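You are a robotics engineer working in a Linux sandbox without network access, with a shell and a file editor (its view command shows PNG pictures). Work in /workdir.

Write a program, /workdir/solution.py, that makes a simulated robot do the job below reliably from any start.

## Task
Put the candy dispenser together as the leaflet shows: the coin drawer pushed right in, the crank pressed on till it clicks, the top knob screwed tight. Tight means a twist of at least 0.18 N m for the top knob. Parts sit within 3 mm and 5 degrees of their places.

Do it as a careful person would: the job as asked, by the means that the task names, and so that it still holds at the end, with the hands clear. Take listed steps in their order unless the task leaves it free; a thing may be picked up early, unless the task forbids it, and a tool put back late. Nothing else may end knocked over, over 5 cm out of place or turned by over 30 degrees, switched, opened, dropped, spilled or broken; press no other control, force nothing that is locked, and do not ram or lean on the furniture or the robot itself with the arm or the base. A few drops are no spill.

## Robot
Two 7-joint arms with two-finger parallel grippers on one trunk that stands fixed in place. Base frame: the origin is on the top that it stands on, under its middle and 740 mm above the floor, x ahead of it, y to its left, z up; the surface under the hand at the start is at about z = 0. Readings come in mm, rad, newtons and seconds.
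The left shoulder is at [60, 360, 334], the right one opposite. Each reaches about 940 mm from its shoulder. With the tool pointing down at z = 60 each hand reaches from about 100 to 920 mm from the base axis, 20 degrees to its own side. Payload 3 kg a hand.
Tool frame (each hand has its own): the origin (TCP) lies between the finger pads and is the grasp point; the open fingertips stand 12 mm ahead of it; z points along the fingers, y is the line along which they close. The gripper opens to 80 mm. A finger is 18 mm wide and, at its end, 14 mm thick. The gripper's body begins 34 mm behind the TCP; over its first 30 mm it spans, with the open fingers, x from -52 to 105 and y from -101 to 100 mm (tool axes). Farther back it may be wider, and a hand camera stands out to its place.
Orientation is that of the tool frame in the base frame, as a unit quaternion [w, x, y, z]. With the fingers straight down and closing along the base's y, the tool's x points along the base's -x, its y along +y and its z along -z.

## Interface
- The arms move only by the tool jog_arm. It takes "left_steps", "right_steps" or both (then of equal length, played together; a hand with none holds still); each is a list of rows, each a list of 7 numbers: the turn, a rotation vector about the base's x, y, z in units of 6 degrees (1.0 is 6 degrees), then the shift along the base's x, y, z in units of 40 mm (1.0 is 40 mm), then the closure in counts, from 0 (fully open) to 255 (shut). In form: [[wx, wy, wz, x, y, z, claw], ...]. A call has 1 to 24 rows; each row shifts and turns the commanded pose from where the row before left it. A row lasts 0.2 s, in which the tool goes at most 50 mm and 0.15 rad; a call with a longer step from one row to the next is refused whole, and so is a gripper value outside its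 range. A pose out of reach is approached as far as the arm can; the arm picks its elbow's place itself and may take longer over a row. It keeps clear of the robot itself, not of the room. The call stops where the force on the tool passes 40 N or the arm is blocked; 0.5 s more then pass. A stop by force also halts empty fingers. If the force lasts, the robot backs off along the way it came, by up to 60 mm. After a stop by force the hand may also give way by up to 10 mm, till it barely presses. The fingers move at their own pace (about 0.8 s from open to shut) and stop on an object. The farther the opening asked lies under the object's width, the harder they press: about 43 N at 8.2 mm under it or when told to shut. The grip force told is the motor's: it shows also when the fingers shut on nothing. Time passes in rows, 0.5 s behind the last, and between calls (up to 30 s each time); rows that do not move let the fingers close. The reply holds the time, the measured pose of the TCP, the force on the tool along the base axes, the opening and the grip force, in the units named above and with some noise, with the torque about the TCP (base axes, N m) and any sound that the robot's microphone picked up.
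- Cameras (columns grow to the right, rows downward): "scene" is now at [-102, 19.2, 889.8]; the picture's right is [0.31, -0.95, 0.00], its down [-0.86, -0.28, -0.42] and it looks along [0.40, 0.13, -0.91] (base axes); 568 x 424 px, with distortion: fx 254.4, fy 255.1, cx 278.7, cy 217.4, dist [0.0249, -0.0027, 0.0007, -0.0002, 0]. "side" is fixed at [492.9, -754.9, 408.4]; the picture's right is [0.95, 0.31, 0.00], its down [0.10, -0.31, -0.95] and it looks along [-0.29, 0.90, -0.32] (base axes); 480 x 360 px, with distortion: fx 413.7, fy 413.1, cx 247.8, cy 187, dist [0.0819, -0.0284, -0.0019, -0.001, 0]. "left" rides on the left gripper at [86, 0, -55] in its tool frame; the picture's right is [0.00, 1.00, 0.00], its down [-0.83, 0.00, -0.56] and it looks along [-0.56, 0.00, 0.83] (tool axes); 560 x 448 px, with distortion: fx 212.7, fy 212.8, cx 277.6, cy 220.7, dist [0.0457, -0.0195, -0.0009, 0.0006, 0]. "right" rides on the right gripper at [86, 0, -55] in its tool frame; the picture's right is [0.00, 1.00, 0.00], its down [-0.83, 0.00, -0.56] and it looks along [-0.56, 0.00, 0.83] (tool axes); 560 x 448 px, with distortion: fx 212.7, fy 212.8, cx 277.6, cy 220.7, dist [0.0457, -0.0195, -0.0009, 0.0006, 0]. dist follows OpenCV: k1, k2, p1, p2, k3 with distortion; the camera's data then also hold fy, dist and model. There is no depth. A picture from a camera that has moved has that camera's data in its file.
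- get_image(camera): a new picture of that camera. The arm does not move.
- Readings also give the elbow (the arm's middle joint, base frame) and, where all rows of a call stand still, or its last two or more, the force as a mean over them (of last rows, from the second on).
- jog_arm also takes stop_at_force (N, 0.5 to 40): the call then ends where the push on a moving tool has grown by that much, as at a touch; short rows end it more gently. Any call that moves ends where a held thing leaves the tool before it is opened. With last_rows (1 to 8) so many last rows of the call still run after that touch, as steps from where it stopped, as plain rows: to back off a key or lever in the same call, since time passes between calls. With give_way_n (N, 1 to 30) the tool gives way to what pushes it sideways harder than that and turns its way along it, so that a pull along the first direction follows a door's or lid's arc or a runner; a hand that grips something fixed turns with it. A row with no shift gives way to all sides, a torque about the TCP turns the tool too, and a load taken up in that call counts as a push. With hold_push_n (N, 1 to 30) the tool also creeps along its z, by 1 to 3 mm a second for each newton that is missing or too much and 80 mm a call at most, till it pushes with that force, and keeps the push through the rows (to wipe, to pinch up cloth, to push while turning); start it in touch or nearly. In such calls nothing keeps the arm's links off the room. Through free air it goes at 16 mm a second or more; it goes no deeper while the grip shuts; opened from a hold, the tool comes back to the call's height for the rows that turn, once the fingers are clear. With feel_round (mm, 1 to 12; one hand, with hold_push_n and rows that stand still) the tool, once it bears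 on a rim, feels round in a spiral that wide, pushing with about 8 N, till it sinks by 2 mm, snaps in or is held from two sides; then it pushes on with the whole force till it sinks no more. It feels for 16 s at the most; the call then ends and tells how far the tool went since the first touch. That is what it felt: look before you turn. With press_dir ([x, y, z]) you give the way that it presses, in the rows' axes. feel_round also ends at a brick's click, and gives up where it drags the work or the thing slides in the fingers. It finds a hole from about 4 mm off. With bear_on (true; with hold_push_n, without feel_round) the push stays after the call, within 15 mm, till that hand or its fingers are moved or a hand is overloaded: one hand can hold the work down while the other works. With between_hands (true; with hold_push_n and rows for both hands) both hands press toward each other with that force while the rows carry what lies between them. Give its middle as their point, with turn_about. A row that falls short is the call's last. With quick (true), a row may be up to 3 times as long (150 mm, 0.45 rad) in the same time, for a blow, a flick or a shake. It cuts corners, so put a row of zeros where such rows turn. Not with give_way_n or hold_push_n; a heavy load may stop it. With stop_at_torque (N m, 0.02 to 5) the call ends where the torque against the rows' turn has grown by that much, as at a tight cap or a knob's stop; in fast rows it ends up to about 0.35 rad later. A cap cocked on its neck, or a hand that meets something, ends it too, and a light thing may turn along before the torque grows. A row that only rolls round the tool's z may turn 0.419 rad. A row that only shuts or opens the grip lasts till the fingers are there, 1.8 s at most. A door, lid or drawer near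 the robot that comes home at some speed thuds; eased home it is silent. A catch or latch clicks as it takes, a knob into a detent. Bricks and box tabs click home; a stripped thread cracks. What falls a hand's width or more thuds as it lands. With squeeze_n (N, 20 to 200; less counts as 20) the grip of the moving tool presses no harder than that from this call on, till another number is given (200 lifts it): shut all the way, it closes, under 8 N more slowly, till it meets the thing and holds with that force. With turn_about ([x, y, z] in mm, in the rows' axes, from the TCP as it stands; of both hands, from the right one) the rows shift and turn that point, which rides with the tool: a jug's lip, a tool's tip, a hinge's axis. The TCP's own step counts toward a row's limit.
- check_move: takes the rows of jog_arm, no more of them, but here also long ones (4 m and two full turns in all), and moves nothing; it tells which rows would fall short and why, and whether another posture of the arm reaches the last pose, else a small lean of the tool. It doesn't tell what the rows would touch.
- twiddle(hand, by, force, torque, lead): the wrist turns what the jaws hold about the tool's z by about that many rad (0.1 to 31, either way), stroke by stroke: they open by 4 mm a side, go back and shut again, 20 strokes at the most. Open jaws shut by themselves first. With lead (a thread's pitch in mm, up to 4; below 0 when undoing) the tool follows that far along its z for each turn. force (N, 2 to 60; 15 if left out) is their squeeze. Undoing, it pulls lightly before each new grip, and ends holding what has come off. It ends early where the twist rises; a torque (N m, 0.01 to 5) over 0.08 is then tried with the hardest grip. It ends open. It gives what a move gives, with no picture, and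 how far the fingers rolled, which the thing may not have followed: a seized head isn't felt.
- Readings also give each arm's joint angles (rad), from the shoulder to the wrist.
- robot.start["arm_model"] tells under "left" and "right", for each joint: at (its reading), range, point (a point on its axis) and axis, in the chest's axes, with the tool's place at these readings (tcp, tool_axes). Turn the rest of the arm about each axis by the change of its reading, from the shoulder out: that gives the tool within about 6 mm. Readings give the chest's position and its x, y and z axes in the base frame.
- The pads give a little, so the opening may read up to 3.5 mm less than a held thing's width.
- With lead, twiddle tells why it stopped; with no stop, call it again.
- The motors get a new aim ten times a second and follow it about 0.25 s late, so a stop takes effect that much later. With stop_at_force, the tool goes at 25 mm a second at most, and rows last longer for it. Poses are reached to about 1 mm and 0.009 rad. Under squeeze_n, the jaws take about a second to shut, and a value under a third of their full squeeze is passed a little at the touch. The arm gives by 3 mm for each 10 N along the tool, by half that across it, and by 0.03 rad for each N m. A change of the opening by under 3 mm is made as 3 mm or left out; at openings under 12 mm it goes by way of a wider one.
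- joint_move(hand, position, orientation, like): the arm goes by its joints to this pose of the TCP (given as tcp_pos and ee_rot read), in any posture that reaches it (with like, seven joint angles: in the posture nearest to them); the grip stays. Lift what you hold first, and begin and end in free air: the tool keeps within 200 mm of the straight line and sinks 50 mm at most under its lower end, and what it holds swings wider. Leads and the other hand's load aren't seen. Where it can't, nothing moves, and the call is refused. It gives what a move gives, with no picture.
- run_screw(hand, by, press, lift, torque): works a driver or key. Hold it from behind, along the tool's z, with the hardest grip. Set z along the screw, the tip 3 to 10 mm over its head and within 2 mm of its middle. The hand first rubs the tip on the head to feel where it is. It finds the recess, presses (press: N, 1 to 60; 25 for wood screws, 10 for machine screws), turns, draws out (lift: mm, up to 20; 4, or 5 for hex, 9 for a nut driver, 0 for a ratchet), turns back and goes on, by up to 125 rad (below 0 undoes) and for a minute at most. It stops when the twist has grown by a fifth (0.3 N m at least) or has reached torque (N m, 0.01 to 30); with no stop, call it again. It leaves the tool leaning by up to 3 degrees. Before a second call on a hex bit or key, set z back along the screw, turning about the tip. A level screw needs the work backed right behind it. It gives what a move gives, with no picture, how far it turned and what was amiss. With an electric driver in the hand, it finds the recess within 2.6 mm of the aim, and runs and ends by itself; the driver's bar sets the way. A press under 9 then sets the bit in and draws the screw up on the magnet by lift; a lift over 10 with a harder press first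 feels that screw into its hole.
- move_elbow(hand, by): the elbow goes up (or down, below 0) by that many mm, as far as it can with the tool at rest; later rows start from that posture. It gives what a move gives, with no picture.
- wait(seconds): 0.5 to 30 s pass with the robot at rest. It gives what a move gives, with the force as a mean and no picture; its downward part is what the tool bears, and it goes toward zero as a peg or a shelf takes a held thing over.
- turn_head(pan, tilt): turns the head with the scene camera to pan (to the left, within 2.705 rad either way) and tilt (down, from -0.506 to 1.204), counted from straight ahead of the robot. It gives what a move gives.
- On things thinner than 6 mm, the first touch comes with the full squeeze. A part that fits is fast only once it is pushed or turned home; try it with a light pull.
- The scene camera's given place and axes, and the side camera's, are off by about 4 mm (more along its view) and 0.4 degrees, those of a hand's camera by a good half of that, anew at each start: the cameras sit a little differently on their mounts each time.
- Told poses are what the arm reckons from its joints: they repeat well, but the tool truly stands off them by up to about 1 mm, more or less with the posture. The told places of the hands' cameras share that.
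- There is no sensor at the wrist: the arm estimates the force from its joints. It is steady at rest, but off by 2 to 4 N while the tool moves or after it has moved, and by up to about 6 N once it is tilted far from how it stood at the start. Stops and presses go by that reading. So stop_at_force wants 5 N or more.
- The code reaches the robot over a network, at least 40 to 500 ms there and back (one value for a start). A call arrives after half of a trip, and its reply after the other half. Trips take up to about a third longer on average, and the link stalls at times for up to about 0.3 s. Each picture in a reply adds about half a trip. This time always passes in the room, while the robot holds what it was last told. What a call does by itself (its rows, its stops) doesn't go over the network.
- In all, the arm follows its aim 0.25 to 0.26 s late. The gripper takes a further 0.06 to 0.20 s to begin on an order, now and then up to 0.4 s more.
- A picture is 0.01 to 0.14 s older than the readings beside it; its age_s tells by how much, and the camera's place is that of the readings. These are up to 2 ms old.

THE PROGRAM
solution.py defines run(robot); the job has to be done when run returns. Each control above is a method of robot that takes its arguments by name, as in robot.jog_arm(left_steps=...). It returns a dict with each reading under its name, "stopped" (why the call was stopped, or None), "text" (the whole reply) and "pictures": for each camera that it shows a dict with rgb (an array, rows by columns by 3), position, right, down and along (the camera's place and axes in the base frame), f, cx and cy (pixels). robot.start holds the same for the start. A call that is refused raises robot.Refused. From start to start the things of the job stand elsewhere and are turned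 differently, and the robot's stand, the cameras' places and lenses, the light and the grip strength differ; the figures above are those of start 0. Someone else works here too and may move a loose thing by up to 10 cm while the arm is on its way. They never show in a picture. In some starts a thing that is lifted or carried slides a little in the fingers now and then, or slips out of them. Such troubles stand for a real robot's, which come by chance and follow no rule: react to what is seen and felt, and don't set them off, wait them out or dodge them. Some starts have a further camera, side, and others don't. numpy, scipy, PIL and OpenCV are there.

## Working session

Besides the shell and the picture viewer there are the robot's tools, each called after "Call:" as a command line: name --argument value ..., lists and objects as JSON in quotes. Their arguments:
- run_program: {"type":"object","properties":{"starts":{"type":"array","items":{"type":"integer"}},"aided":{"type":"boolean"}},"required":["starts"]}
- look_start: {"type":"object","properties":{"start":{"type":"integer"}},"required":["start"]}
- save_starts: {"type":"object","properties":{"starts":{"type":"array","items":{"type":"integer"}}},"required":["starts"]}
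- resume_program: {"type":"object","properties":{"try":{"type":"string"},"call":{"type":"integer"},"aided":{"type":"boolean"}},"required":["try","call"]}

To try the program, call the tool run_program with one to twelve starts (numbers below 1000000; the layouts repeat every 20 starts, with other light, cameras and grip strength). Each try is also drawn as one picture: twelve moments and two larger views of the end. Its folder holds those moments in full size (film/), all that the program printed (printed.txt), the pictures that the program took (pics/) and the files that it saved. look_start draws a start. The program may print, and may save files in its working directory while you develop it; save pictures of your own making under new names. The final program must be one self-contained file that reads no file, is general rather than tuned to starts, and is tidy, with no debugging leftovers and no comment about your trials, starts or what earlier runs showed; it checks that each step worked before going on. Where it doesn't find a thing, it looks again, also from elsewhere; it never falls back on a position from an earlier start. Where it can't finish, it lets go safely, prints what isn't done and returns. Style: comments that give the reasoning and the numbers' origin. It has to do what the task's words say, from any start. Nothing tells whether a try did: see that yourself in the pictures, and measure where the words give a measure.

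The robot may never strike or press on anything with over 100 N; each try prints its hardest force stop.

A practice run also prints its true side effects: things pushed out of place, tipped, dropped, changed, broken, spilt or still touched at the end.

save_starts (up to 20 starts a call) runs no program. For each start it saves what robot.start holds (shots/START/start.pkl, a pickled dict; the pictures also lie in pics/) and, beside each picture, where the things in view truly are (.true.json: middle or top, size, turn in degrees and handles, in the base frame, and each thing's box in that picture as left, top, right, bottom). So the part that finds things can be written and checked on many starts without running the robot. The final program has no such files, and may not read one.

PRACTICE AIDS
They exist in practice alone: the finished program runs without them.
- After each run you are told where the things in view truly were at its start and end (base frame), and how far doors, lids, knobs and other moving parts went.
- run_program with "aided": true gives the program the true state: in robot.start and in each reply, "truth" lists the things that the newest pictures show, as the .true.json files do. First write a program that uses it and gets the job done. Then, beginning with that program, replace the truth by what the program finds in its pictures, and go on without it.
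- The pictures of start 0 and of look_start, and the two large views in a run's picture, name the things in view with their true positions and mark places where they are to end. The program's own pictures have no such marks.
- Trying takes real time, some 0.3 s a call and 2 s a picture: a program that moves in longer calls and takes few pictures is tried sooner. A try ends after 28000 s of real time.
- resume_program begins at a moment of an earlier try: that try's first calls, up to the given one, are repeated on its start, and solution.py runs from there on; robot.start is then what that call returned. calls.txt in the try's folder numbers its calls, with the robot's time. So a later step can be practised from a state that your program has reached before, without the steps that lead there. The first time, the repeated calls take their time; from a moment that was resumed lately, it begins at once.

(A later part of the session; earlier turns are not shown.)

```bash
cd /workdir && cat src/10_basics.py src/30_arms.py src/40_motion.py src/50_rig.py
```

```text
import copy
import itertools
import math

import cv2
import numpy as np
from scipy.spatial.transform import Rotation

# Lengths are in mm, angles in rad, forces in N. A pose is a 4 x 4 matrix.

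DEG = math.pi / 180
UP = np.array([0.0, 0.0, 1.0])
HANDS = ("left", "right")


class Trouble(Exception):
    """A step did not work. The caller tries again, or gives up safely."""


def turn(vector):
    return Rotation.from_rotvec(vector).as_matrix()


def turn_vector(matrix):
    return Rotation.from_matrix(matrix).as_rotvec()


def spin(angle):
    """The turn about z."""
    return turn([0.0, 0.0, angle])


def pose(position=(0.0, 0.0, 0.0), rotation=None):
    result = np.eye(4)
    result[:3, 3] = position
    if rotation is not None:
        result[:3, :3] = rotation
    return result


def inverse(frame):
    return pose(-frame[:3, :3].T @ frame[:3, 3], frame[:3, :3].T)


def carry(frame, points):
    """Points given in `frame`, expressed in the frame that `frame` is given in."""
    return np.asarray(points, float) @ frame[:3, :3].T + frame[:3, 3]


def shifted(frame, shift):
    """The same orientation, moved by `shift` along the outer axes."""
    return pose(frame[:3, 3] + shift, frame[:3, :3])


def nudged(frame, change):
    """Moved by change[:3] and turned by change[3:], both along its own axes."""
    return frame @ pose(change[:3], turn(change[3:]))


def between(start, end, share):
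    """A pose on the straight way from `start` to `end`."""
    swing = turn_vector(end[:3, :3] @ start[:3, :3].T)
    return pose(start[:3, 3] + share * (end[:3, 3] - start[:3, 3]), turn(share * swing) @ start[:3, :3])


def apart(first, second):
    """The distance and the angle between two poses."""
    return (float(np.linalg.norm(first[:3, 3] - second[:3, 3])),
            float(np.linalg.norm(turn_vector(first[:3, :3].T @ second[:3, :3]))))


def unit(vectors):
    vectors = np.asarray(vectors, float)
    return vectors / np.maximum(np.linalg.norm(vectors, axis=-1, keepdims=True), 1e-9)


def level(angle):
    """The level unit vector with that bearing."""
    return np.array([math.cos(angle), math.sin(angle), 0.0])


def bearing(vector):
    return math.atan2(vector[1], vector[0])


def wrap(angle, period=2 * math.pi):
    return (angle + period / 2) % period - period / 2


def tilt_of(frame):
    """How far the frame's z leans from upright."""
    return math.acos(max(-1.0, min(1.0, frame[2, 2])))


def tool_pose(position, heading, lean=0.0):
    """A tool pose with the camera's side towards `heading` and the jaws closing level.

    With lean 0 the fingers point down. A positive lean swings them towards the
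    camera's side, which raises the camera till it looks down on them from above;
    a negative one lowers the camera till it looks at them from behind.
    """
    return pose(position, spin(heading) @ turn([0.0, -lean, 0.0]) @ np.diag([1.0, -1.0, -1.0]))


# ---------------------------------------------------------------------------
# The arms' geometry and the room that they have
# ---------------------------------------------------------------------------

class Chain:
    """An arm's joints. Every method takes many postures at once."""

    # Balls that cover the links, measured in pictures of the arm: the joint at whose
    # point they are anchored, their offsets along the axes of two joints, their radius.
    LINKS = (
        [(1, 1, side, 2, 0, 60) for side in (-72, 0, 72)]                  # shoulder
        + [(1, 2, out, 2, 0, 60) for out in (100, 190, 280)]               # upper arm
        + [(3, 3, side, 2, 0, 60) for side in (-55, 55)]                   # elbow
        + [(5, 4, -back, 5, 0, 60) for back in (380, 300, 220)]            # forearm
        + [(5, 4, -back, 5, side, size) for back, size in ((140, 42), (70, 46), (0, 54)) for side in (-72, 0, 72)]
        + [(6, 6, -back, 5, 0, 52) for back in (75, 120)])                 # wrist
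    SHOULDER, UPPER, WRIST = slice(0, 3), slice(0, 11), slice(17, None)
    SIZES = np.array([link[-1] for link in LINKS], float)

    def __init__(self, start, hand):
        model = start["arm_model"][hand]
        chest = pose(start["chest position"], np.array(start["chest axes"], float).T)
        self.rest = np.array(model["at"], float)
        self.low, self.high = np.array(model["range"], float).T
        self.points = carry(chest, model["point"])
        self.axes = unit(np.array(model["axis"], float) @ chest[:3, :3].T)
        self.tool = chest @ pose(model["tcp"], Rotation.from_matrix(np.array(model["tool_axes"]).T).as_matrix())
        self.sense = np.sign(self.axes[0, 2])   # the two arms count their rolling joints in opposite senses
        self.cross = np.array([[[0, -z, y], [z, 0, -x], [-y, x, 0]] for x, y, z in self.axes])

    def frames(self, joints):
        """The tool's poses, and a point and the direction of each joint's axis."""
        change = np.atleast_2d(joints) - self.rest
        count = len(change)
        rotation, shift = np.broadcast_to(np.eye(3), (count, 3, 3)), np.zeros((count, 3))
        points, axes = np.empty((count, 7, 3)), np.empty((count, 7, 3))
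        for j, cross in enumerate(self.cross):
            points[:, j], axes[:, j] = rotation @ self.points[j] + shift, rotation @ self.axes[j]
            angle = change[:, j, None, None]
            rotation = rotation @ (np.eye(3) + np.sin(angle) * cross + (1 - np.cos(angle)) * (cross @ cross))
            shift = points[:, j] - rotation @ self.points[j]
        tools = np.zeros((count, 4, 4))
        tools[:, :3, :3], tools[:, :3, 3] = rotation @ self.tool[:3, :3], rotation @ self.tool[:3, 3] + shift
        tools[:, 3, 3] = 1.0
        return tools, points, axes

    def solve(self, goals, joints, rounds, ease=0.0):
        """Joints that reach the goals with the least motion, as jog_arm finds them.

        Also gives what is left of the way and how freely the tool can move there.
        With `ease`, the spare freedom is used to keep the joints off their limits.
        """
        lever = 300.0   # mm that count as much as a radian
        for step in range(rounds + 1):
            tools, points, axes = self.frames(joints)
            swing = goals[..., :3, :3] @ tools[:, :3, :3].transpose(0, 2, 1)
            sine = (swing - swing.transpose(0, 2, 1))[:, [2, 0, 1], [1, 2, 0]] / 2
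            angle = np.arctan2(np.linalg.norm(sine, axis=1), (np.trace(swing, axis1=1, axis2=2) - 1) / 2)
            error = np.concatenate([(goals[..., :3, 3] - tools[:, :3, 3]) / lever, angle[:, None] * unit(sine + 1e-8)], 1)
            size = np.linalg.norm(error, axis=1)
            columns = np.concatenate([np.cross(axes, tools[:, None, :3, 3] - points) / lever, axes], 2)
            square = columns.transpose(0, 2, 1) @ columns
            if step == rounds:
                return joints, size, np.sqrt(np.maximum(np.linalg.eigvalsh(square)[:, 0], 0.0))
            share = (2 * joints - self.low - self.high) / (self.high - self.low)
            drift = -ease * share ** 3 * (step < rounds - 4)
            error = error * np.minimum(1.0, 0.5 / np.maximum(size, 1e-9))[:, None] - (drift[:, None] @ columns)[:, 0]
            move = (columns @ np.linalg.solve(square + 1e-3 * np.eye(6), error[..., None]))[..., 0]
            joints = np.clip(joints + move + drift, self.low, self.high)

    def balls(self, joints):
        _, points, axes = self.frames(joints)
        axes[:, ::2] *= self.sense
        return np.stack([points[:, anchor] + first * axes[:, i] + second * axes[:, j]
                         for anchor, i, first, j, second, _ in self.LINKS], 1)

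    def seeds(self, position):
        """Postures to start a search from: the elbow up or to either side, the wrist every way."""
        towards = self.sense * bearing(position - self.points[1])
        return np.clip([[towards + elbow, 0.4, -elbow, 2.0, roll, bend, twist]
                        for elbow in (-0.9, 0.0, 0.9)
                        for roll, bend in ((0.0, 1.0), (1.6, 1.3), (-1.6, 1.3))
                        for twist in (-2.4, 0.8)], self.low, self.high)


def hand_balls(gap):
    """Balls that cover the hand (rows of x, y, z, radius in the tool frame); the first six are the fingers."""
    return np.array(
        [(0, side * (gap / 2 + y), z, 10) for y, z in ((7, 2), (14, -12), (19, -27)) for side in (-1, 1)]
        + [(0, y, -52, 24) for y in np.linspace(-84, 84, 7)] + [(0, y, -80, 33) for y in np.linspace(-70, 70, 5)]
        + [(-40, -8, -56, 17), (-40, 8, -56, 17), (-38, 0, -84, 22)]      # the plate on its back
        + [(90, -9, -64, 21), (90, 9, -64, 21), (58, 0, -82, 24)]         # the camera on its bracket
        + [(0, 0, -135, 48), (58, 0, -142, 34), (-58, 0, -142, 34)], float)


def block(frame, half=(0.0, 0.0), radius=0.0, top=0.0, middle=(0.0, 0.0)):
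    """An upright box with rounded corners that stands on the table: a row for `room_left`."""
    x, y, _ = carry(frame, [*middle, 0.0])
    return x, y, bearing(frame[:3, 0]), *half, radius, top


def room_left(centres, radii, blocks, enough=80.0):
    """The least distance from any of the balls (last axis but one) to any of the blocks, unless that is ample."""
    least = np.full(centres.shape[:-1], 1e3)
    xs, ys, lowest = centres[..., 0].copy(), centres[..., 1].copy(), centres[..., 2] - radii
    for x, y, angle, half_x, half_y, radius, top in blocks:
        reach = enough + np.max(radii) + radius + math.hypot(half_x, half_y)
        near = np.nonzero((lowest < top + 60.0) & (np.abs(xs - x) < reach) & (np.abs(ys - y) < reach))
        cos, sin, east, north, above = math.cos(angle), math.sin(angle), xs[near] - x, ys[near] - y, centres[..., 2][near] - top
        long, wide = np.abs(cos * east + sin * north) - half_x, np.abs(cos * north - sin * east) - half_y
        beside = np.hypot(np.maximum(long, 0.0), np.maximum(wide, 0.0)) + np.minimum(np.maximum(long, wide), 0.0) - radius
        distance = np.hypot(np.maximum(beside, 0.0), np.maximum(above, 0.0)) + np.minimum(np.maximum(beside, above), 0.0)
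        least[near] = np.minimum(least[near], distance)
    return (least - radii).min(-1)


def ball_gap(centres, radii, others, other_radii):
    """The least distance between two sets of balls."""
    square = ((centres ** 2).sum(-1)[..., :, None] + (others ** 2).sum(-1)[..., None, :]
              - 2 * centres @ np.swapaxes(others, -1, -2))
    return (np.sqrt(np.maximum(square, 0.0)) - radii[:, None] - other_radii).min((-1, -2))


def robot_blocks(chains):
    """The camera mast (foot, plate and the pole that leans back) and the arms' feet and columns."""
    origin = pose()
    blocks = [block(origin, radius=60, top=50), block(origin, (100, 35), 2, 112, (-25, 0))]
    blocks += [block(origin, radius=32, top=z, middle=(25 - 0.21 * z, 0)) for z in (250, 400, 550, 700, 950)]
    for chain in chains:
        foot = pose(chain.points[0])
        blocks += [block(foot, radius=57, top=330), block(foot, (55, 75), 20, 60, (-80, 0))]
        blocks += [block(foot, (30, 0), radius, top, (-30, 0)) for radius, top in ((72, 45), (66, 90), (60, 140))]
    return blocks


def shunned_balls(chains):
    """What the robot keeps its hands out of round the arms' feet, as check_move tells it to about 2 mm."""
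    feet = [chain.points[0] for chain in chains]
    balls = np.array([(foot[0] + ahead, foot[1] - inward * np.sign(foot[1]), z, radius) for foot in feet
                      for ahead, inward, z, radius in ((5, 6, 67, 97), (5, 6, 119, 93), (0, 0, 225, 86), (-79, -6, 71, 93))])
    return balls[:, :3], balls[:, 3]


def behind_blocks(points, eye, blocks):
    """Which of the points any of the blocks holds or hides from `eye`."""
    hidden = np.zeros(len(points), bool)
    for x, y, angle, half_x, half_y, radius, top in blocks:
        to_block = inverse(pose([x, y, 0.0], spin(angle)))
        local, source = carry(to_block, points), carry(to_block, eye)
        if half_x or half_y:
            corner = np.array([half_x + radius, half_y + radius, top])
            hidden |= behind_box(local, source, -corner, corner)
        else:
            hidden |= behind_drum(local, source, radius, 0.0, top)
    return hidden


# ---------------------------------------------------------------------------
# Planning and making moves
# ---------------------------------------------------------------------------

SAFE_HEIGHT = 320.0   # nothing on the table, the finished dispenser included, is higher than 290 mm

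# mm a row of 0.2 s. A touch at 10 mm/s jolts with up to 40 N, so nothing is met faster.
FAST, BRISK, SLOW, CREEP = 42.0, 24.0, 8.0, 1.5
NO_LOAD = np.zeros((0, 4))


def sample_ways(ways):
    """Poses along ways that have equally many corners: an array of ways by poses."""
    corners = np.array(ways)
    samples = [corners[:, 0]]
    for start, end in zip(corners.swapaxes(0, 1), corners.swapaxes(0, 1)[1:]):
        shift, swing = (end - start)[:, :3, 3], turn_vector(end[:, :3, :3] @ start[:, :3, :3].swapaxes(1, 2))
        count = math.ceil(max(np.linalg.norm(shift, axis=1).max() / 45.0, np.linalg.norm(swing, axis=1).max() / 0.3, 0.1))
        for share in np.arange(1, count + 1) / count:
            samples.append(start.copy())
            samples[-1][:, :3, 3] += share * shift
            samples[-1][:, :3, :3] = turn(share * swing) @ start[:, :3, :3]
    return np.stack(samples, 1)


def place_balls(tools, balls):
    return tools[..., None, :3, 3] + balls[:, :3] @ np.swapaxes(tools[..., :3, :3], -1, -2)


def load_balls(name, frame):
    """The balls that cover a part at that pose."""
    balls = PARTS[name].balls
    return np.column_stack([carry(frame, balls[:, :3]), balls[:, 3]])


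def overhead(tool, load=NO_LOAD):
    """The pose straight above at which the hand and its load clear everything on the table."""
    balls = np.concatenate([hand_balls(80.0), load])
    lowest = (carry(tool, balls[:, :3])[:, 2] - balls[:, 3]).min()
    return shifted(tool, max(SAFE_HEIGHT - lowest, 0.0) * UP)


class Plan:
    """A way for an arm, with the postures along it. `index` tells which of the ways offered it is."""

    def __init__(self, arm, index, way, path, cost):
        self.arm, self.index, self.way, self.path, self.cost = arm, index, way, path, cost
        self.grip = self.twin = self.goal = None   # what the way is for; set by whoever offered it


class Arm:
    def __init__(self, rig, name):
        self.rig, self.name = rig, name
        self.chain = Chain(rig.reply, name)
        self.parkings = self.find_parkings()
        self.mount = MOUNT
        self.set_gap(self.gap)
        self.holds, self.held = None, None   # the name of what it holds, and that thing's pose in the tool frame
        self.width, self.came_from = 0.0, None   # the opening with which that was taken, and where it lay
        self.way_back = []                   # poses that lead back to free air, should a step fail
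        self.barred = []                     # postures that the robot would not go to in the present step
< truncated lines 323-464 >
... follow(self, *goals, pace=FAST, rest=0, gently=0.0):
        """Go through the poses on straight lines, slowly for the first `gently` mm.

        `rest` rows at the end let the arm come to rest.
        """
        rows, start = [], self.tool
        if gently:
            start = between(start, goals[0], min(gently / max(apart(start, goals[0])[0], 1.0), 1.0))
            rows = self.rows(self.tool, start, SLOW)
        for goal in goals:
            rows += self.rows(start, goal, pace) + [self.row()]   # a still row keeps the corner from being cut
            start = goal
        stopped = self.jog(rows[:-1] + [self.row()] * rest)
        distance, angle = apart(self.tool, start)
        if stopped or distance > 12.0 or angle > 0.1:
            raise Trouble(f"the {self.name} hand did not get where it was sent")

    def advance(self, goal, **options):
        """Go on to a pose, and remember the way back."""
        if apart(self.tool, goal)[0] > 5.0:
            self.way_back.insert(0, self.tool)
            self.follow(goal, **options)

    def settle(self, goal, pace=SLOW):
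        """Go to a pose as exactly as the joints' friction allows."""
        self.follow(goal, pace=pace, rest=2)
        owed = np.zeros(3)   # the corrections that the hand has not followed
        for _ in range(3):
            if np.all(np.less(apart(self.tool, goal), (0.6, 0.006))):
                break
            self.follow(goal, pace=pace, rest=2)
            owed += (goal - self.tool)[:3, 3]
            if np.linalg.norm(owed) > 1.8:   # it bears on something, and would jump once that is gone
                self.jog([self.row(-owed)])
                break

    def feel(self, shift, force, pace):
        """Creep by `shift` till something is met; tells whether it was."""
        return bool(self.jog(self.rows(pose(), pose(shift), pace) + [self.row()], stop_at_force=force))

    def creep(self, goal, force=6.0, pace=CREEP):
        """Creep to a pose; gives how far short of it something was met, or 0.

        The force reading wavers by 4 N, so a touch counts only once it comes twice at the same place.
        """
        short = math.inf
        for _ in range(5):
            if not self.feel(goal[:3, 3] - self.tool[:3, 3], force, pace):
                return 0.0
            before, short = short, apart(self.tool, goal)[0]
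            if before - short < 1.0:
                break
        return short

    def set_gap(self, gap):
        """The opening to take on during the next move."""
        self.claw = float(np.clip(255.0 * (1 - gap / 80.0), 0.0, 255.0))

    def grip(self, gap):
        self.set_gap(gap)
        self.jog([self.row()])

    def seize(self, name, width):
        """Shut the jaws on a thing of that width; tells whether they did. The pads give by up to 3.5 mm."""
        self.grip(0.0)
        if max(width - 5.0, 1.5) < self.gap < width + 3.0:
            self.holds, self.width = name, self.gap
        return self.holds == name

    def relax(self, way):
        """Ease a push that way. The arm is springy, and would jump ahead as the jaws open."""
        self.jog([self.row()] * 4, hold_push_n=4.0, press_dir=way.tolist())

    def release(self):
        self.holds = None
        self.grip(self.gap + 18.0)

    def postures(self, goals):
        """The postures that the arm will pass when it follows these poses."""
        path = [self.joints[None]]
        for goal in sample_ways([[self.tool, *goals]])[0]:
            path.append(self.chain.solve(goal, path[-1], 2)[0])
        return np.concatenate(path)

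    def back_off(self):
        """Go back the way that the hand came, and up till it clears everything."""
        way = self.way_back + [overhead((self.way_back or [self.tool])[-1], self.load)]
        if max(apart(self.tool, stop)[0] for stop in way) > 5.0:
            self.rig.make_room(self, self.postures(way))
            legs = list(zip([self.tool, *way], way))
            try:
                self.follow(*way, gently=24.0)
            finally:   # should it stop on the way, what lies behind it is not gone again
                detours = [sum(apart(self.tool, end)[0] for end in leg) - apart(*leg)[0] for leg in legs]
                self.way_back = way[np.argmin(detours):]
        self.way_back = []

    def can_follow(self, goals):
        """Whether the robot itself expects to get along these poses."""
        poses = [self.tool, *goals]
        rows = [self.row(end[:3, 3] - start[:3, 3], turn_vector(end[:3, :3] @ start[:3, :3].T))
                for start, end in zip(poses, poses[1:])]
        return "would fall short" not in self.rig.robot.check_move(**{f"{self.name}_steps": rows})["text"]

    def free_room(self, joints):
        """How much room the whole arm has in these postures."""
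        tools, blocks = self.chain.frames(joints)[0], self.rig.blocks()
        return np.min([self.hand_room(tools, self.gap, self.load, blocks), self.berth(tools, self.gap) + 12.0,
                       self.link_room(joints, self.gap, self.load, blocks, self.other.balls())], 0)

    def routes(self, goal):
        """Postures to pass on the way to `goal` such that the arm keeps well clear of everything, the best first."""
        start = self.joints
        random = np.random.default_rng(0).normal(size=(120, 7)) * np.linspace(0.0, 0.7, 120)[:, None]
        vias = np.clip((start + goal) / 2 + random, self.chain.low + 0.2, self.chain.high - 0.2)
        share = np.linspace(0.0, 1.0, 14)[:, None]
        paths = np.concatenate([start + share * (vias[:, None] - start), goal + share[::-1] * (vias[:, None] - goal)], 1)
        room = self.free_room(paths.reshape(-1, 7)).reshape(len(vias), -1)
        tools = self.chain.frames(paths.reshape(-1, 7))[0][:, :3, 3].reshape(len(vias), -1, 3)
        # Near its ends the way needs no more room than they have themselves.
        wanted = np.minimum(np.minimum(room[0, 0] + 150 * np.abs(paths - start).max(2),
                                       room[0, -1] + 150 * np.abs(paths - goal).max(2)) - 3.0, 22.0)
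        ends = tools[0, [0, -1]]
        within = (tools > np.minimum(ends.min(0), [150, -650, 330]) - 40) & (tools < np.maximum(ends.max(0), [700, 650, 750]) + 40)
        length = np.linalg.norm(vias - start, axis=1) + np.linalg.norm(vias - goal, axis=1)
        good = np.flatnonzero((room >= wanted).all(1) & within.all((1, 2)))
        return [vias[k] if k else None for k in good[np.argsort(length[good])]]

    def swing(self, goal):
        """Go straight in the joints. joint_move allows only so much of an arc, so a wide one is halved."""
        tools = self.chain.frames(self.joints + np.linspace(0.0, 1.0, 11)[:, None] * (goal - self.joints))[0]
        places = tools[:, :3, 3]
        chord = places[0] + np.linspace(0.0, 1.0, 11)[:, None] * (places[-1] - places[0])
        if np.linalg.norm(places - chord, axis=1).max() > 150.0 or places[:, 2].min() < chord[:, 2].min() - 35.0:
            self.swing((self.joints + goal) / 2)
            self.swing(goal)
            return
        self.rig.call("joint_move", hand=self.name, position=places[-1].tolist(), like=goal.tolist(),
                      orientation=np.roll(Rotation.from_matrix(tools[-1, :3, :3]).as_quat(), 1).tolist())
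        if self.rig.reply["stopped"] or np.abs(self.joints - goal).max() > 0.5:
            raise Trouble(f"the {self.name} arm did not get where it was sent")

    def travel(self, goal):
        """Go to a posture through free air; tells whether that was possible."""
        for attempt in range(4):
            if np.abs(self.joints - goal).max() < 0.02:
                return True
            routes = self.routes(goal)
            if len(routes) <= attempt:
                return False
            try:
                if routes[attempt] is not None:
                    self.swing(routes[attempt])
                self.swing(goal)
                return True
            except self.rig.robot.Refused:
                log("refused", self.name, self.joints, routes[attempt], goal, str(__import__("sys").exc_info()[1])[:200])  #DBG
                continue   # the robot's own check is stricter in places: take another route
        return False

    def find_parkings(self):
        """Postures that hold the hand high beside the work, with the shoulder turned every way."""
        side = np.sign(self.chain.points[0, 1])
        goal = tool_pose([290.0, side * 640.0, 470.0], -side * 130 * DEG)
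        turns = np.linspace(-2.4, 2.4, 13)
        seeds = np.array([[first, -0.5 * math.cos(first + 0.9), -0.9 - first, 2.3, 0.0, 1.3, 0.0] for first in turns])
        joints, error, _ = self.chain.solve(goal, np.clip(seeds, self.chain.low, self.chain.high), 30)
        slack = np.minimum(joints - self.chain.low, self.chain.high - joints).min(1)
        return joints[(error < 0.01) & (slack > 0.2)]

    def look(self):
        view = View(self.rig.picture(self.name), self.tool @ self.mount, self.tool, self.gap)
        return view.past(np.column_stack(self.other.balls()))

    def past_load(self, view):
        """The view with what the hand holds counted as being in the way."""
        return view.past(load_balls(self.holds, view.tool @ self.held)) if self.holds in PARTS else view


class Rig:
    """The robot, and what it knows of the table."""

    def __init__(self, robot):
        self.robot, self.reply = robot, robot.start
        self.arms = [Arm(self, hand) for hand in HANDS]
        self.fixed = robot_blocks([arm.chain for arm in self.arms])
        self.shunned = shunned_balls([arm.chain for arm in self.arms])
        self.table = None   # the corners of its top
        self.places = {}    # the poses of the base, the leaflet and the loose parts
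        self.built = []     # the parts that have been put on the base
        self.missing = {}   # things that must be found anew, should a step fail, and where to look first
        self.sounds = ""
        self.setbacks = 0   # in the present step
        self.random = np.random.default_rng(0)

    def call(self, name, **arguments):
        self.reply = getattr(self.robot, name)(**arguments)
        self.sounds += " ".join(line for line in self.reply["text"].splitlines() if line.startswith("heard"))
        for arm in self.arms:
            told = f"{arm.name} hand): the held thing left" in self.reply["text"]
            if arm.holds and (told or arm.gap < arm.width / 2):
                self.missing[arm.holds], arm.holds = arm.tool[:3, 3], None
                raise Trouble("it slipped out of the fingers")

    def clicked(self):
        return "snap" in self.sounds or "click" in self.sounds

    def picture(self, camera):
        return self.robot.get_image(camera=camera)["pictures"][camera]

    def on_table(self, points, margin):
        return depth_within(self.table, points) > margin

    def base_blocks(self, frame):
        blocks = [block(frame, (48, 48), 9, 100), block(frame, radius=54, top=135), block(frame, radius=7, top=270),
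                  block(frame, (12, 30), 2, 95, (74, 0))]   # the drawer's handle and the crank
        if "globe" in self.built:
            blocks += [block(frame, radius=62, top=205), block(frame, radius=47, top=245),
                       block(frame, radius=15, top=285)]
        return blocks

    def blocks_of(self, name):
        frame = self.places[name]
        if name == "base":
            return self.base_blocks(frame)
        if name == "leaflet":   # 420 x 193 x 265 mm; its face leans back from its front edge
            return [block(frame, (210, 96.5 - 14 * k), 0, 53 * (k + 1), (0, 14 * k)) for k in range(5)]
        balls = load_balls(name, frame)
        middle = (balls[:, :2].min(0) + balls[:, :2].max(0)) / 2
        radius = (np.linalg.norm(balls[:, :2] - middle, axis=1) + balls[:, 3]).max()
        return [block(pose([*middle, 0.0]), radius=radius, top=(balls[:, 2] + balls[:, 3]).max())]

    def blocks(self, near=()):
        """What stands on the table, but for the things in `near`. Till the tall ones are found, they may be anywhere."""
        rows = [row for name in self.places if name not in near for row in self.blocks_of(name)]
        if "base" not in self.places or "leaflet" not in self.places:
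            rows.append(block(pose([430.0, 0.0, 0.0]), (290, 750), 0, 270))
        return rows

    def plans(self, ways, arms=None, **options):
        """Plans for either arm, the best first. The other arm is taken to get out of the way as far as it can."""
        found = []
        for arm in arms or self.arms:
            shoulder = arm.other.chain.points[1]
            for plan in arm.plans(ways, other=(shoulder[None], np.array([75.0])), **options):
                centres, radii = arm.balls(plan.path)
                near = np.linalg.norm(centres - shoulder, axis=1) < radii + 230.0
                room = arm.other.room_from(arm.other.parkings, centres[near], radii[near]).max() if near.any() else 99.0
                plan.cost += max(45.0 - room, 0.0) ** 2 / 200.0
                found += [plan] * bool(room > 17.0)
        return sorted(found, key=lambda plan: plan.cost)

    def make_room(self, arm, path):
        """Get the other arm out of the way of these postures; tells whether it is."""
        other, swept = arm.other, arm.balls(path)
        if other.room_from(other.joints[None], *swept)[0] < 60.0 and other.aloft:
            rooms = other.room_from(other.parkings, *swept)
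            for k in np.argsort(5 * np.abs(other.parkings - other.joints).max(1) - np.minimum(rooms, 60.0))[:3]:
                if rooms[k] > 15.0 and other.travel(other.parkings[k]):
                    break
        return other.room_from(other.joints[None], *swept)[0] > 15.0

    def bring(self, arm, goal):
        """Bring an arm to a posture, if need be after the other has made room for its swing."""
        swing = arm.joints + np.linspace(0.0, 1.0, 12)[:, None] * (goal - arm.joints)
        return arm.travel(goal) or (self.make_room(arm, swing) and arm.travel(goal))

    def begin(self, plans):
        """Bring an arm to the beginning of the best of the plans that can be carried out.

        After a setback the choice is shaken up, so that the same thing is not tried over and over.
        """
        plans = sorted(plans, key=lambda plan: plan.cost + 0.7 * self.setbacks * self.random.random())
        for plan in itertools.islice((plan for plan in plans if not plan.arm.is_barred(plan.path)), 10):
            if self.make_room(plan.arm, plan.path) and self.bring(plan.arm, plan.path[0]) and plan.arm.can_follow(plan.way):
                return plan
            log("barred", plan.arm.name, plan.way[-1][:3, 3], plan.path[0], dump=plan)  #DBG
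            plan.arm.barred.append(plan.path[-1])
        raise Trouble("no arm can get there")

    def park(self, arm):
        return any(arm.travel(arm.parkings[k]) for k in np.argsort(np.abs(arm.parkings - arm.joints).max(1))[:3])
```

```bash
cd /workdir && cat runs/039_start140/printed.txt | cut -c1-220 | head -60; cat src/60_survey.py
```

```text
 782/  0 v0 SETBACK start [d01]
 785/  1 v1 find dome 0.89
 785/  3 v1 find drawer 0.85
 785/  4 v1 find globe 0.87
 835/ 17 v5 axis 4 0.35 0.72 0.23 [(0.38, 180, -80), (0.36, 175, -120), (0.36, 175, -175), (0.34, 175, -75), (0.33, 175, 120), (0.33, 175, 70)]
 860/ 31 v5 take globe left lean 0 cost 2.00
 862/ 31 v6 find globe 0.87
 865/ 31 v7 lying globe 0.30 369
 865/ 31 v7 find globe 0.76
 873/ 31 v7 SETBACK the jaws did not shut on it [d02]
 881/ 32 v8 find dome 0.89 | true-est [-1.  4.  0.] (old)
 881/ 34 v8 find drawer 0.85 | true-est [-4.4 -0.8  0. ] yaw -1 (old)
 881/ 34 v8 find globe 0.87 | true-est [0.  4.  1.5] (old)
 932/ 48 v12 axis 4 0.37 0.70 0.25 [(0.39, 180, -75), (0.36, 175, -175), (0.35, 175, -80), (0.35, 175, -120), (0.32, 175, 120), (0.31, 175, 65)]
 957/ 60 v12 take globe left lean 15 cost 2.58
 959/ 60 v13 find globe 0.87 | true-est [-0.5  1.6  1.5] (old)
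 962/ 61 v14 lying globe 0.32 388 | true-est [-1.5  0.4  1.5] (old)
 962/ 61 v14 find globe 0.84 | true-est [-3.5 -7.4  1.5] (old)
1002/ 62 v15 find dome 0.89 | true-est [-4.  4.  0.]
1002/ 64 v15 find drawer 0.88 | true-est [-4.4 -0.8  0. ] yaw -1
1002/ 64 v15 find globe 0.87 | true-est [-4.   0.   5.5]
1049/ 76 v19 axis 4 0.22 0.58 0.15 [(0.32, 130, -130), (0.29, 125, -130), (0.29, 125, -140), (0.28, 130, -140), (0.26, 135, -125), (0.26, 135, -140)]
1070/ 85 v19 take globe left lean 37 cost 2.58
1071/ 85 v20 find globe 0.86 | true-est [1.7 0.4 5.5]
1074/ 85 v21 lying globe 0.26 364 | true-est [-0.9  0.4  1.3]
1074/ 85 v21 find globe 0.84 | true-est [ 1.7 -2.6  5.5]
1108/ 87 v22 find dome 0.89 | true-est [-4.  4.  0.]
1108/ 89 v22 find drawer 0.87 | true-est [-4.4 -0.8  0. ] yaw -1
1108/ 89 v22 find globe 0.76 | true-est [-8.   3.   5.5]
1159/101 v26 axis 4 0.15 0.52 0.14 [(0.35, 125, -170), (0.28, 125, -170), (0.25, 120, -165), (0.24, 150, 75), (0.24, 135, -170), (0.23, 150, 65)]
1177/108 v26 take globe left lean 27 cost 3.14
1178/108 v27 find globe 0.82 | true-est [-1.9  0.9  5.5]
1182/108 v28 lying globe 0.33 362 | true-est [0.2 0.2 1.1]
1182/108 v28 find globe 0.78 | true-est [1.1 0.9 5.5]
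1216/110 v29 find dome 0.89 | true-est [-4.  1.  0.]
1216/112 v29 find drawer 0.83 | true-est [-4.4 -0.8  0. ] yaw -1
1216/112 v29 find globe 0.85 | true-est [ 5.  -4.   7.5]
1251/123 v33 axis 4 0.23 0.59 0.20 [(0.42, 85, -55), (0.3, 85, -50), (0.3, 85, -60), (0.29, 90, -60), (0.27, 110, 120), (0.27, 80, -45)]
1251/123 v33 AFTER [583.7 421.5  55.1] 84.08
1265/123 v34 TRUTH {'name': 'dispenser globe', 'centre': [614.0, 380.0, 60.0], 'size': [121.0, 121.0, 105.0], 'yaw': -142.0, 'tilt': 84, 'foot_top_z': [-23.0, 144.0]}
1265/123 v34 TIP FAILED no arm can get there


# ---------------------------------------------------------------------------
# Looking over the table
# ---------------------------------------------------------------------------

EYE_HEIGHT = 445.0   # from here a hand's camera covers about 900 x 550 mm, at 2 mm a pixel
FIRST_VIEWS = ((380.0, -470.0), (380.0, 470.0), (380.0, 150.0), (380.0, -150.0))
FURTHER_VIEWS = ((230.0, -190.0), (230.0, 190.0), (560.0, 300.0), (560.0, -300.0), (200.0, 600.0), (200.0, -600.0))


def title_of(name):
    return PARTS[name].title if name in PARTS else name


def view_from(rig, place, heading=math.pi, height=EYE_HEIGHT):
    """A picture straight down from above `place`, clearest towards `heading`; None if no arm gets there."""
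    eye = np.array([*place[:2], height])
    offsets = np.array([0, 1, -1, 2, -2, 3, -3, 4, -4, 6]) * 30 * DEG
    tools = [tool_pose([0.0, 0.0, 0.0], heading + offset, 34 * DEG) for offset in offsets]   # the camera's own slant
    tools = [shifted(tool, eye - (tool @ MOUNT)[:3, 3]) for tool in tools]
    plans = rig.plans([[overhead(tool), tool] for tool in tools],
                      [arm for arm in rig.arms if not arm.holds], gap=80.0, load=NO_LOAD, blocks=rig.blocks())
    for plan in plans:
        plan.cost += 0.6 * abs(offsets[plan.index]) + 0.002 * np.linalg.norm((plan.arm.chain.points[1] - eye)[:2])
    try:
        plan = rig.begin(plans)
    except Trouble:
        return None
    arm = plan.arm
    if np.linalg.norm((arm.other.tool[:3, 3] - eye)[:2]) < 480.0:
        rig.park(arm.other)
    arm.grip(80.0)
    arm.advance(plan.way[1], rest=2)
    view = arm.look()
    arm.back_off()
    return view


def square_up(rig, views, guess):
    """The base's pose from a rough place, but for which of its sides is the front."""
    if "dome" in rig.built:   # by then its turn no longer matters
        return fit(views, topped_edges, pose(guess[:3, 3], rig.places["base"][:3, :3]), [8.0, 8.0, 0.0, 0.0, 0.0, 0.0])
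    fits = [fit(views, square_edges, pose(guess[:3, 3], spin(angle * DEG)), [15.0, 15.0, 0.0, 0.0, 0.0, 0.2],
                reach=(14, 9, 6, 4, 2.5, 1.5, 1.5)) for angle in (0, 22, 45, 67)]
    return max(fits, key=lambda found: found.support)


def redness(views, side):
    """How red that side of the base is where the front has its chrome plate; None if it does not show."""
    points = carry(side, [(57.0, y, z) for y in range(-20, 21, 5) for z in range(42, 86, 5)])
    red = seen = 0.0
    for view in views:
        pixels = view.pixels(points)
        weight = np.maximum(unit(view.eye - points) @ side[:3, 0] - 0.1, 0.0) * view.inside(pixels) * ~view.hidden(points)
        red += (weight * view.sample(pixels[None], colour_kinds(view)["red"])[0]).mean()
        seen += weight.mean()
    return red / seen if seen > 0.05 else None


def find_front(rig, views):
    """Turn the base's frame to its front, the one side that is not red. Sides that do not show are looked at."""
    sides = [rig.places["base"] @ twin for twin in spins(4)]
    looked = []
    while True:
        reds = [redness(views, side) for side in sides]
        unseen = [k for k, red in enumerate(reds) if red is None]
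        fronts = [k for k, red in enumerate(reds) if red is not None and red < 0.5] or unseen
        log("front", reds)  #DBG
        if len(fronts) == 1:
            rig.places["base"] = sides[fronts[0]]
            return
        # The side away from the robot is the easier one to get before.
        left = sorted(set(fronts) - set(looked), key=lambda k: -sides[k][0, 0])
        if not left:
            raise Trouble("the base's front does not show")
        looked.append(left[0])
        view = view_from(rig, carry(sides[left[0]], 190.0 * AHEAD), bearing(-sides[left[0]][:3, 0]))
        views = views + [view] * (view is not None)


def middle_of(name, frame):
    return load_balls(name, frame)[:, :3].mean(0) * [1.0, 1.0, 0.0]


def locate(rig, views, names, jostled=(), bounds=WORKSPACE):
    """Note the places of those things that show clearly. Gives the best guesses for the others.

    The `jostled` parts are looked for near their known places only, which they keep unless they show.
    """
    maps = Maps(views, bounds)
    maps.hide(rig.fixed)
    if rig.table is None:
        rig.table = maps.table()
    sought = [name for name in PATTERNS if name in names or name in jostled]
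    maps.hide([row for name in rig.places if name not in sought for row in rig.blocks_of(name)])
    allowed = rig.on_table(maps.cells, 10.0) & (room_left(maps.cells[..., None, :], np.zeros(1), rig.fixed) > 15.0)
    doubts = {}
    for name in sought:
        covered = name == "base" and "wheel" in rig.built
        near = name in names or np.linalg.norm(maps.cells - middle_of(name, rig.places[name]), axis=-1) < 80.0
        found = maps.find([TOPPED if "dome" in rig.built else STACKED] if covered else PATTERNS[name], allowed & near)
        log("find", name, found.support, at=(name, found.frame))  #DBG
        if found.support >= CLEAR[name]:
            rig.places[name] = square_up(rig, views, found.frame).frame if name == "base" else found.frame
        elif name in names:
            doubts[name] = found.frame
            continue
        maps.hide(rig.blocks_of(name))
    return doubts


def search(rig, names, first, jostled=()):
    """Find these things from above the places `first`; then from above the best guesses, and from all over the table."""
    views, visited, missing = [], [], list(names)
    further = [place for place in FIRST_VIEWS + FURTHER_VIEWS if place not in first]
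    next_places = list(first)
    while missing:
        if not next_places:
            raise Trouble(f"the {title_of(missing[0])} is not to be found")
        visited += next_places
        views += [view for view in (view_from(rig, place) for place in next_places) if view]
        doubts = locate(rig, views, missing, jostled) if views else dict.fromkeys(missing)
        missing = list(doubts)
        guesses = [tuple(frame[:2, 3]) for frame in doubts.values() if frame is not None and len(visited) < 16]
        guesses = [place for place in guesses if min(math.dist(place, other) for other in visited) > 70.0]
        next_places, further = (guesses[:1], further) if guesses else (further[:2], further[2:])
    if "base" in names and "dome" not in rig.built:
        find_front(rig, views)


def fit_globe(views, middle):
    """The globe's pose near that place, whichever way it lies; None if it does not show."""
    # On its foot, the middle of its sphere is 47 mm high; on any other side, 58 to 60 mm.
    standing, lying = (best_fit(views, lambda eye, up: ball(np.zeros(3), GLOBE_RADIUS, eye, DARK), pose(middle + height * UP),
                                [8.0, 8.0, 0.7, 0.0, 0.0, 0.0], reach=(14, 9, 6, 4, 2.5, 1.5)) for height in (47.2, 59.0))
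    axes = [spin(heading) @ turn(tilt * ASIDE) for tilt in np.arange(30, 181, 10) * DEG
            for heading in np.linspace(0.0, 2 * math.pi, max(1, round(36 * math.sin(tilt))), endpoint=False)]
    fits = [fit(views, fallen_globe_edges, lying.frame @ pose(rotation=axis), [0.0, 0.0, 0.0, 0.05, 0.05, 0.0], (4,), 5.0)
            for axis in axes]
    fits = [fit(views, fallen_globe_edges, found.frame, [1.0, 1.0, 1.0, 0.1, 0.1, 0.0], (4, 2.5, 1.5, 1.5), 5.0)
            for found in [standing, *sorted(fits, key=lambda found: -found.support)[:20]]]
    best = max(fits, key=lambda found: found.support)
    log("axis", len(views), standing.support, lying.support, fits[0].support, sorted({(round(f.support, 2), round(tilt_of(f.frame) / DEG / 5) * 5, round(bearing(f.frame[:3, 2]) / DEG / 5) * 5) for f in fits})[::-1][:6])  #DBG
    if max(standing.support, lying.support) < 0.2:
        return None
    if best is fits[0]:
        return pose(best.frame[:3, 3] * [1.0, 1.0, 0.0])
    return tipped_globe(best.frame[:3, 3], bearing(best.frame[:3, 2]), tilt_of(best.frame))


def measure_globe(rig):
    """Look at the globe from close by all round: after a fall it may lie on any side."""
    middle = middle_of("globe", rig.places["globe"])
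    views = [view_from(rig, middle - 95.0 * level(heading), heading, 275.0) for heading in np.arange(4) * 90 * DEG]
    frame = fit_globe([view for view in views if view], middle)
    if frame is None:
        raise Trouble("the globe does not show from close by")
    rig.places["globe"] = frame


def find_again(rig, name):
    """Find a thing anew, and the parts that it may have knocked against. Repeated setbacks call for more views."""
    place = rig.missing[name][:2]
    jostled = [other for other in rig.places
               if other in PARTS and other != name and math.dist(rig.places[other][:2, 3], place) < 350.0]
    search(rig, [name], [tuple(place), *FIRST_VIEWS * (rig.setbacks % 3 == 0 < rig.setbacks)], jostled)
    if name == "globe":
        measure_globe(rig)
    del rig.missing[name]


def has_moved(name, before, now):
    """Whether two poses of a part differ by more than those found by its pattern do."""
    turned = name != "globe" and all(apart(before @ twin, now)[1] > 0.35 for twin in PARTS[name].twins)
    return turned or math.dist(middle_of(name, before), middle_of(name, now)) > 14.0


def check_place(rig, view, name):
    """See that neither the part has been moved, nor a tall one into the hand's way. Tells whether the part shows."""
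    bounds = rig.places[name][:2, 3] + np.array([[-190.0], [190.0]])
    near = [other for other in {name, "globe"} & set(rig.places) if apart(rig.places[other], rig.places[name])[0] < 300.0]
    before = dict(rig.places)
    doubts = locate(rig, [view], near, bounds=bounds)
    moved = [other for other in near if has_moved(other, before[other], rig.places[other])]
    rig.places = before | {other: rig.places[other] for other in moved}
    if moved:
        raise Trouble(f"the {title_of(moved[0])} has been moved")
    return name not in doubts


def measure_base(rig, views):
    """The base's pose from close views."""
    edges, turns = (topped_edges, 0.0) if "dome" in rig.built else (base_edges, 0.1)
    spread, reach = [5.0, 5.0, 0.7, 0.0, 0.0, turns], (9, 6, 4, 2.5, 1.5, 1.5)
    found = fit(views, edges, rig.places["base"], spread, reach)
    if found.support < 0.45:
        found = best_fit(views, edges, rig.places["base"], spread, apart_by=7.0, reach=reach)
    log("base", found.support, found.count, at=("base", found.frame))  #DBG
    if found.support < 0.25 or found.count < 40:
        rig.missing["base"] = rig.places["base"][:3, 3]
        raise Trouble("the base is not where it was")
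    rig.places["base"] = shifted(found.frame, -found.frame[2, 3] * UP)   # its height is known better than it is seen
    return rig.places["base"]


def survey(rig):
    """Find out where the hands' cameras truly sit, and where everything is."""
    for arm in rig.arms:
        arm.mount = true_mount(rig.reply["pictures"][arm.name], arm.gap).frame
    for arm in rig.arms:
        arm.follow(shifted(overhead(arm.tool), 70.0 * UP))
    search(rig, list(PATTERNS), FIRST_VIEWS)
```

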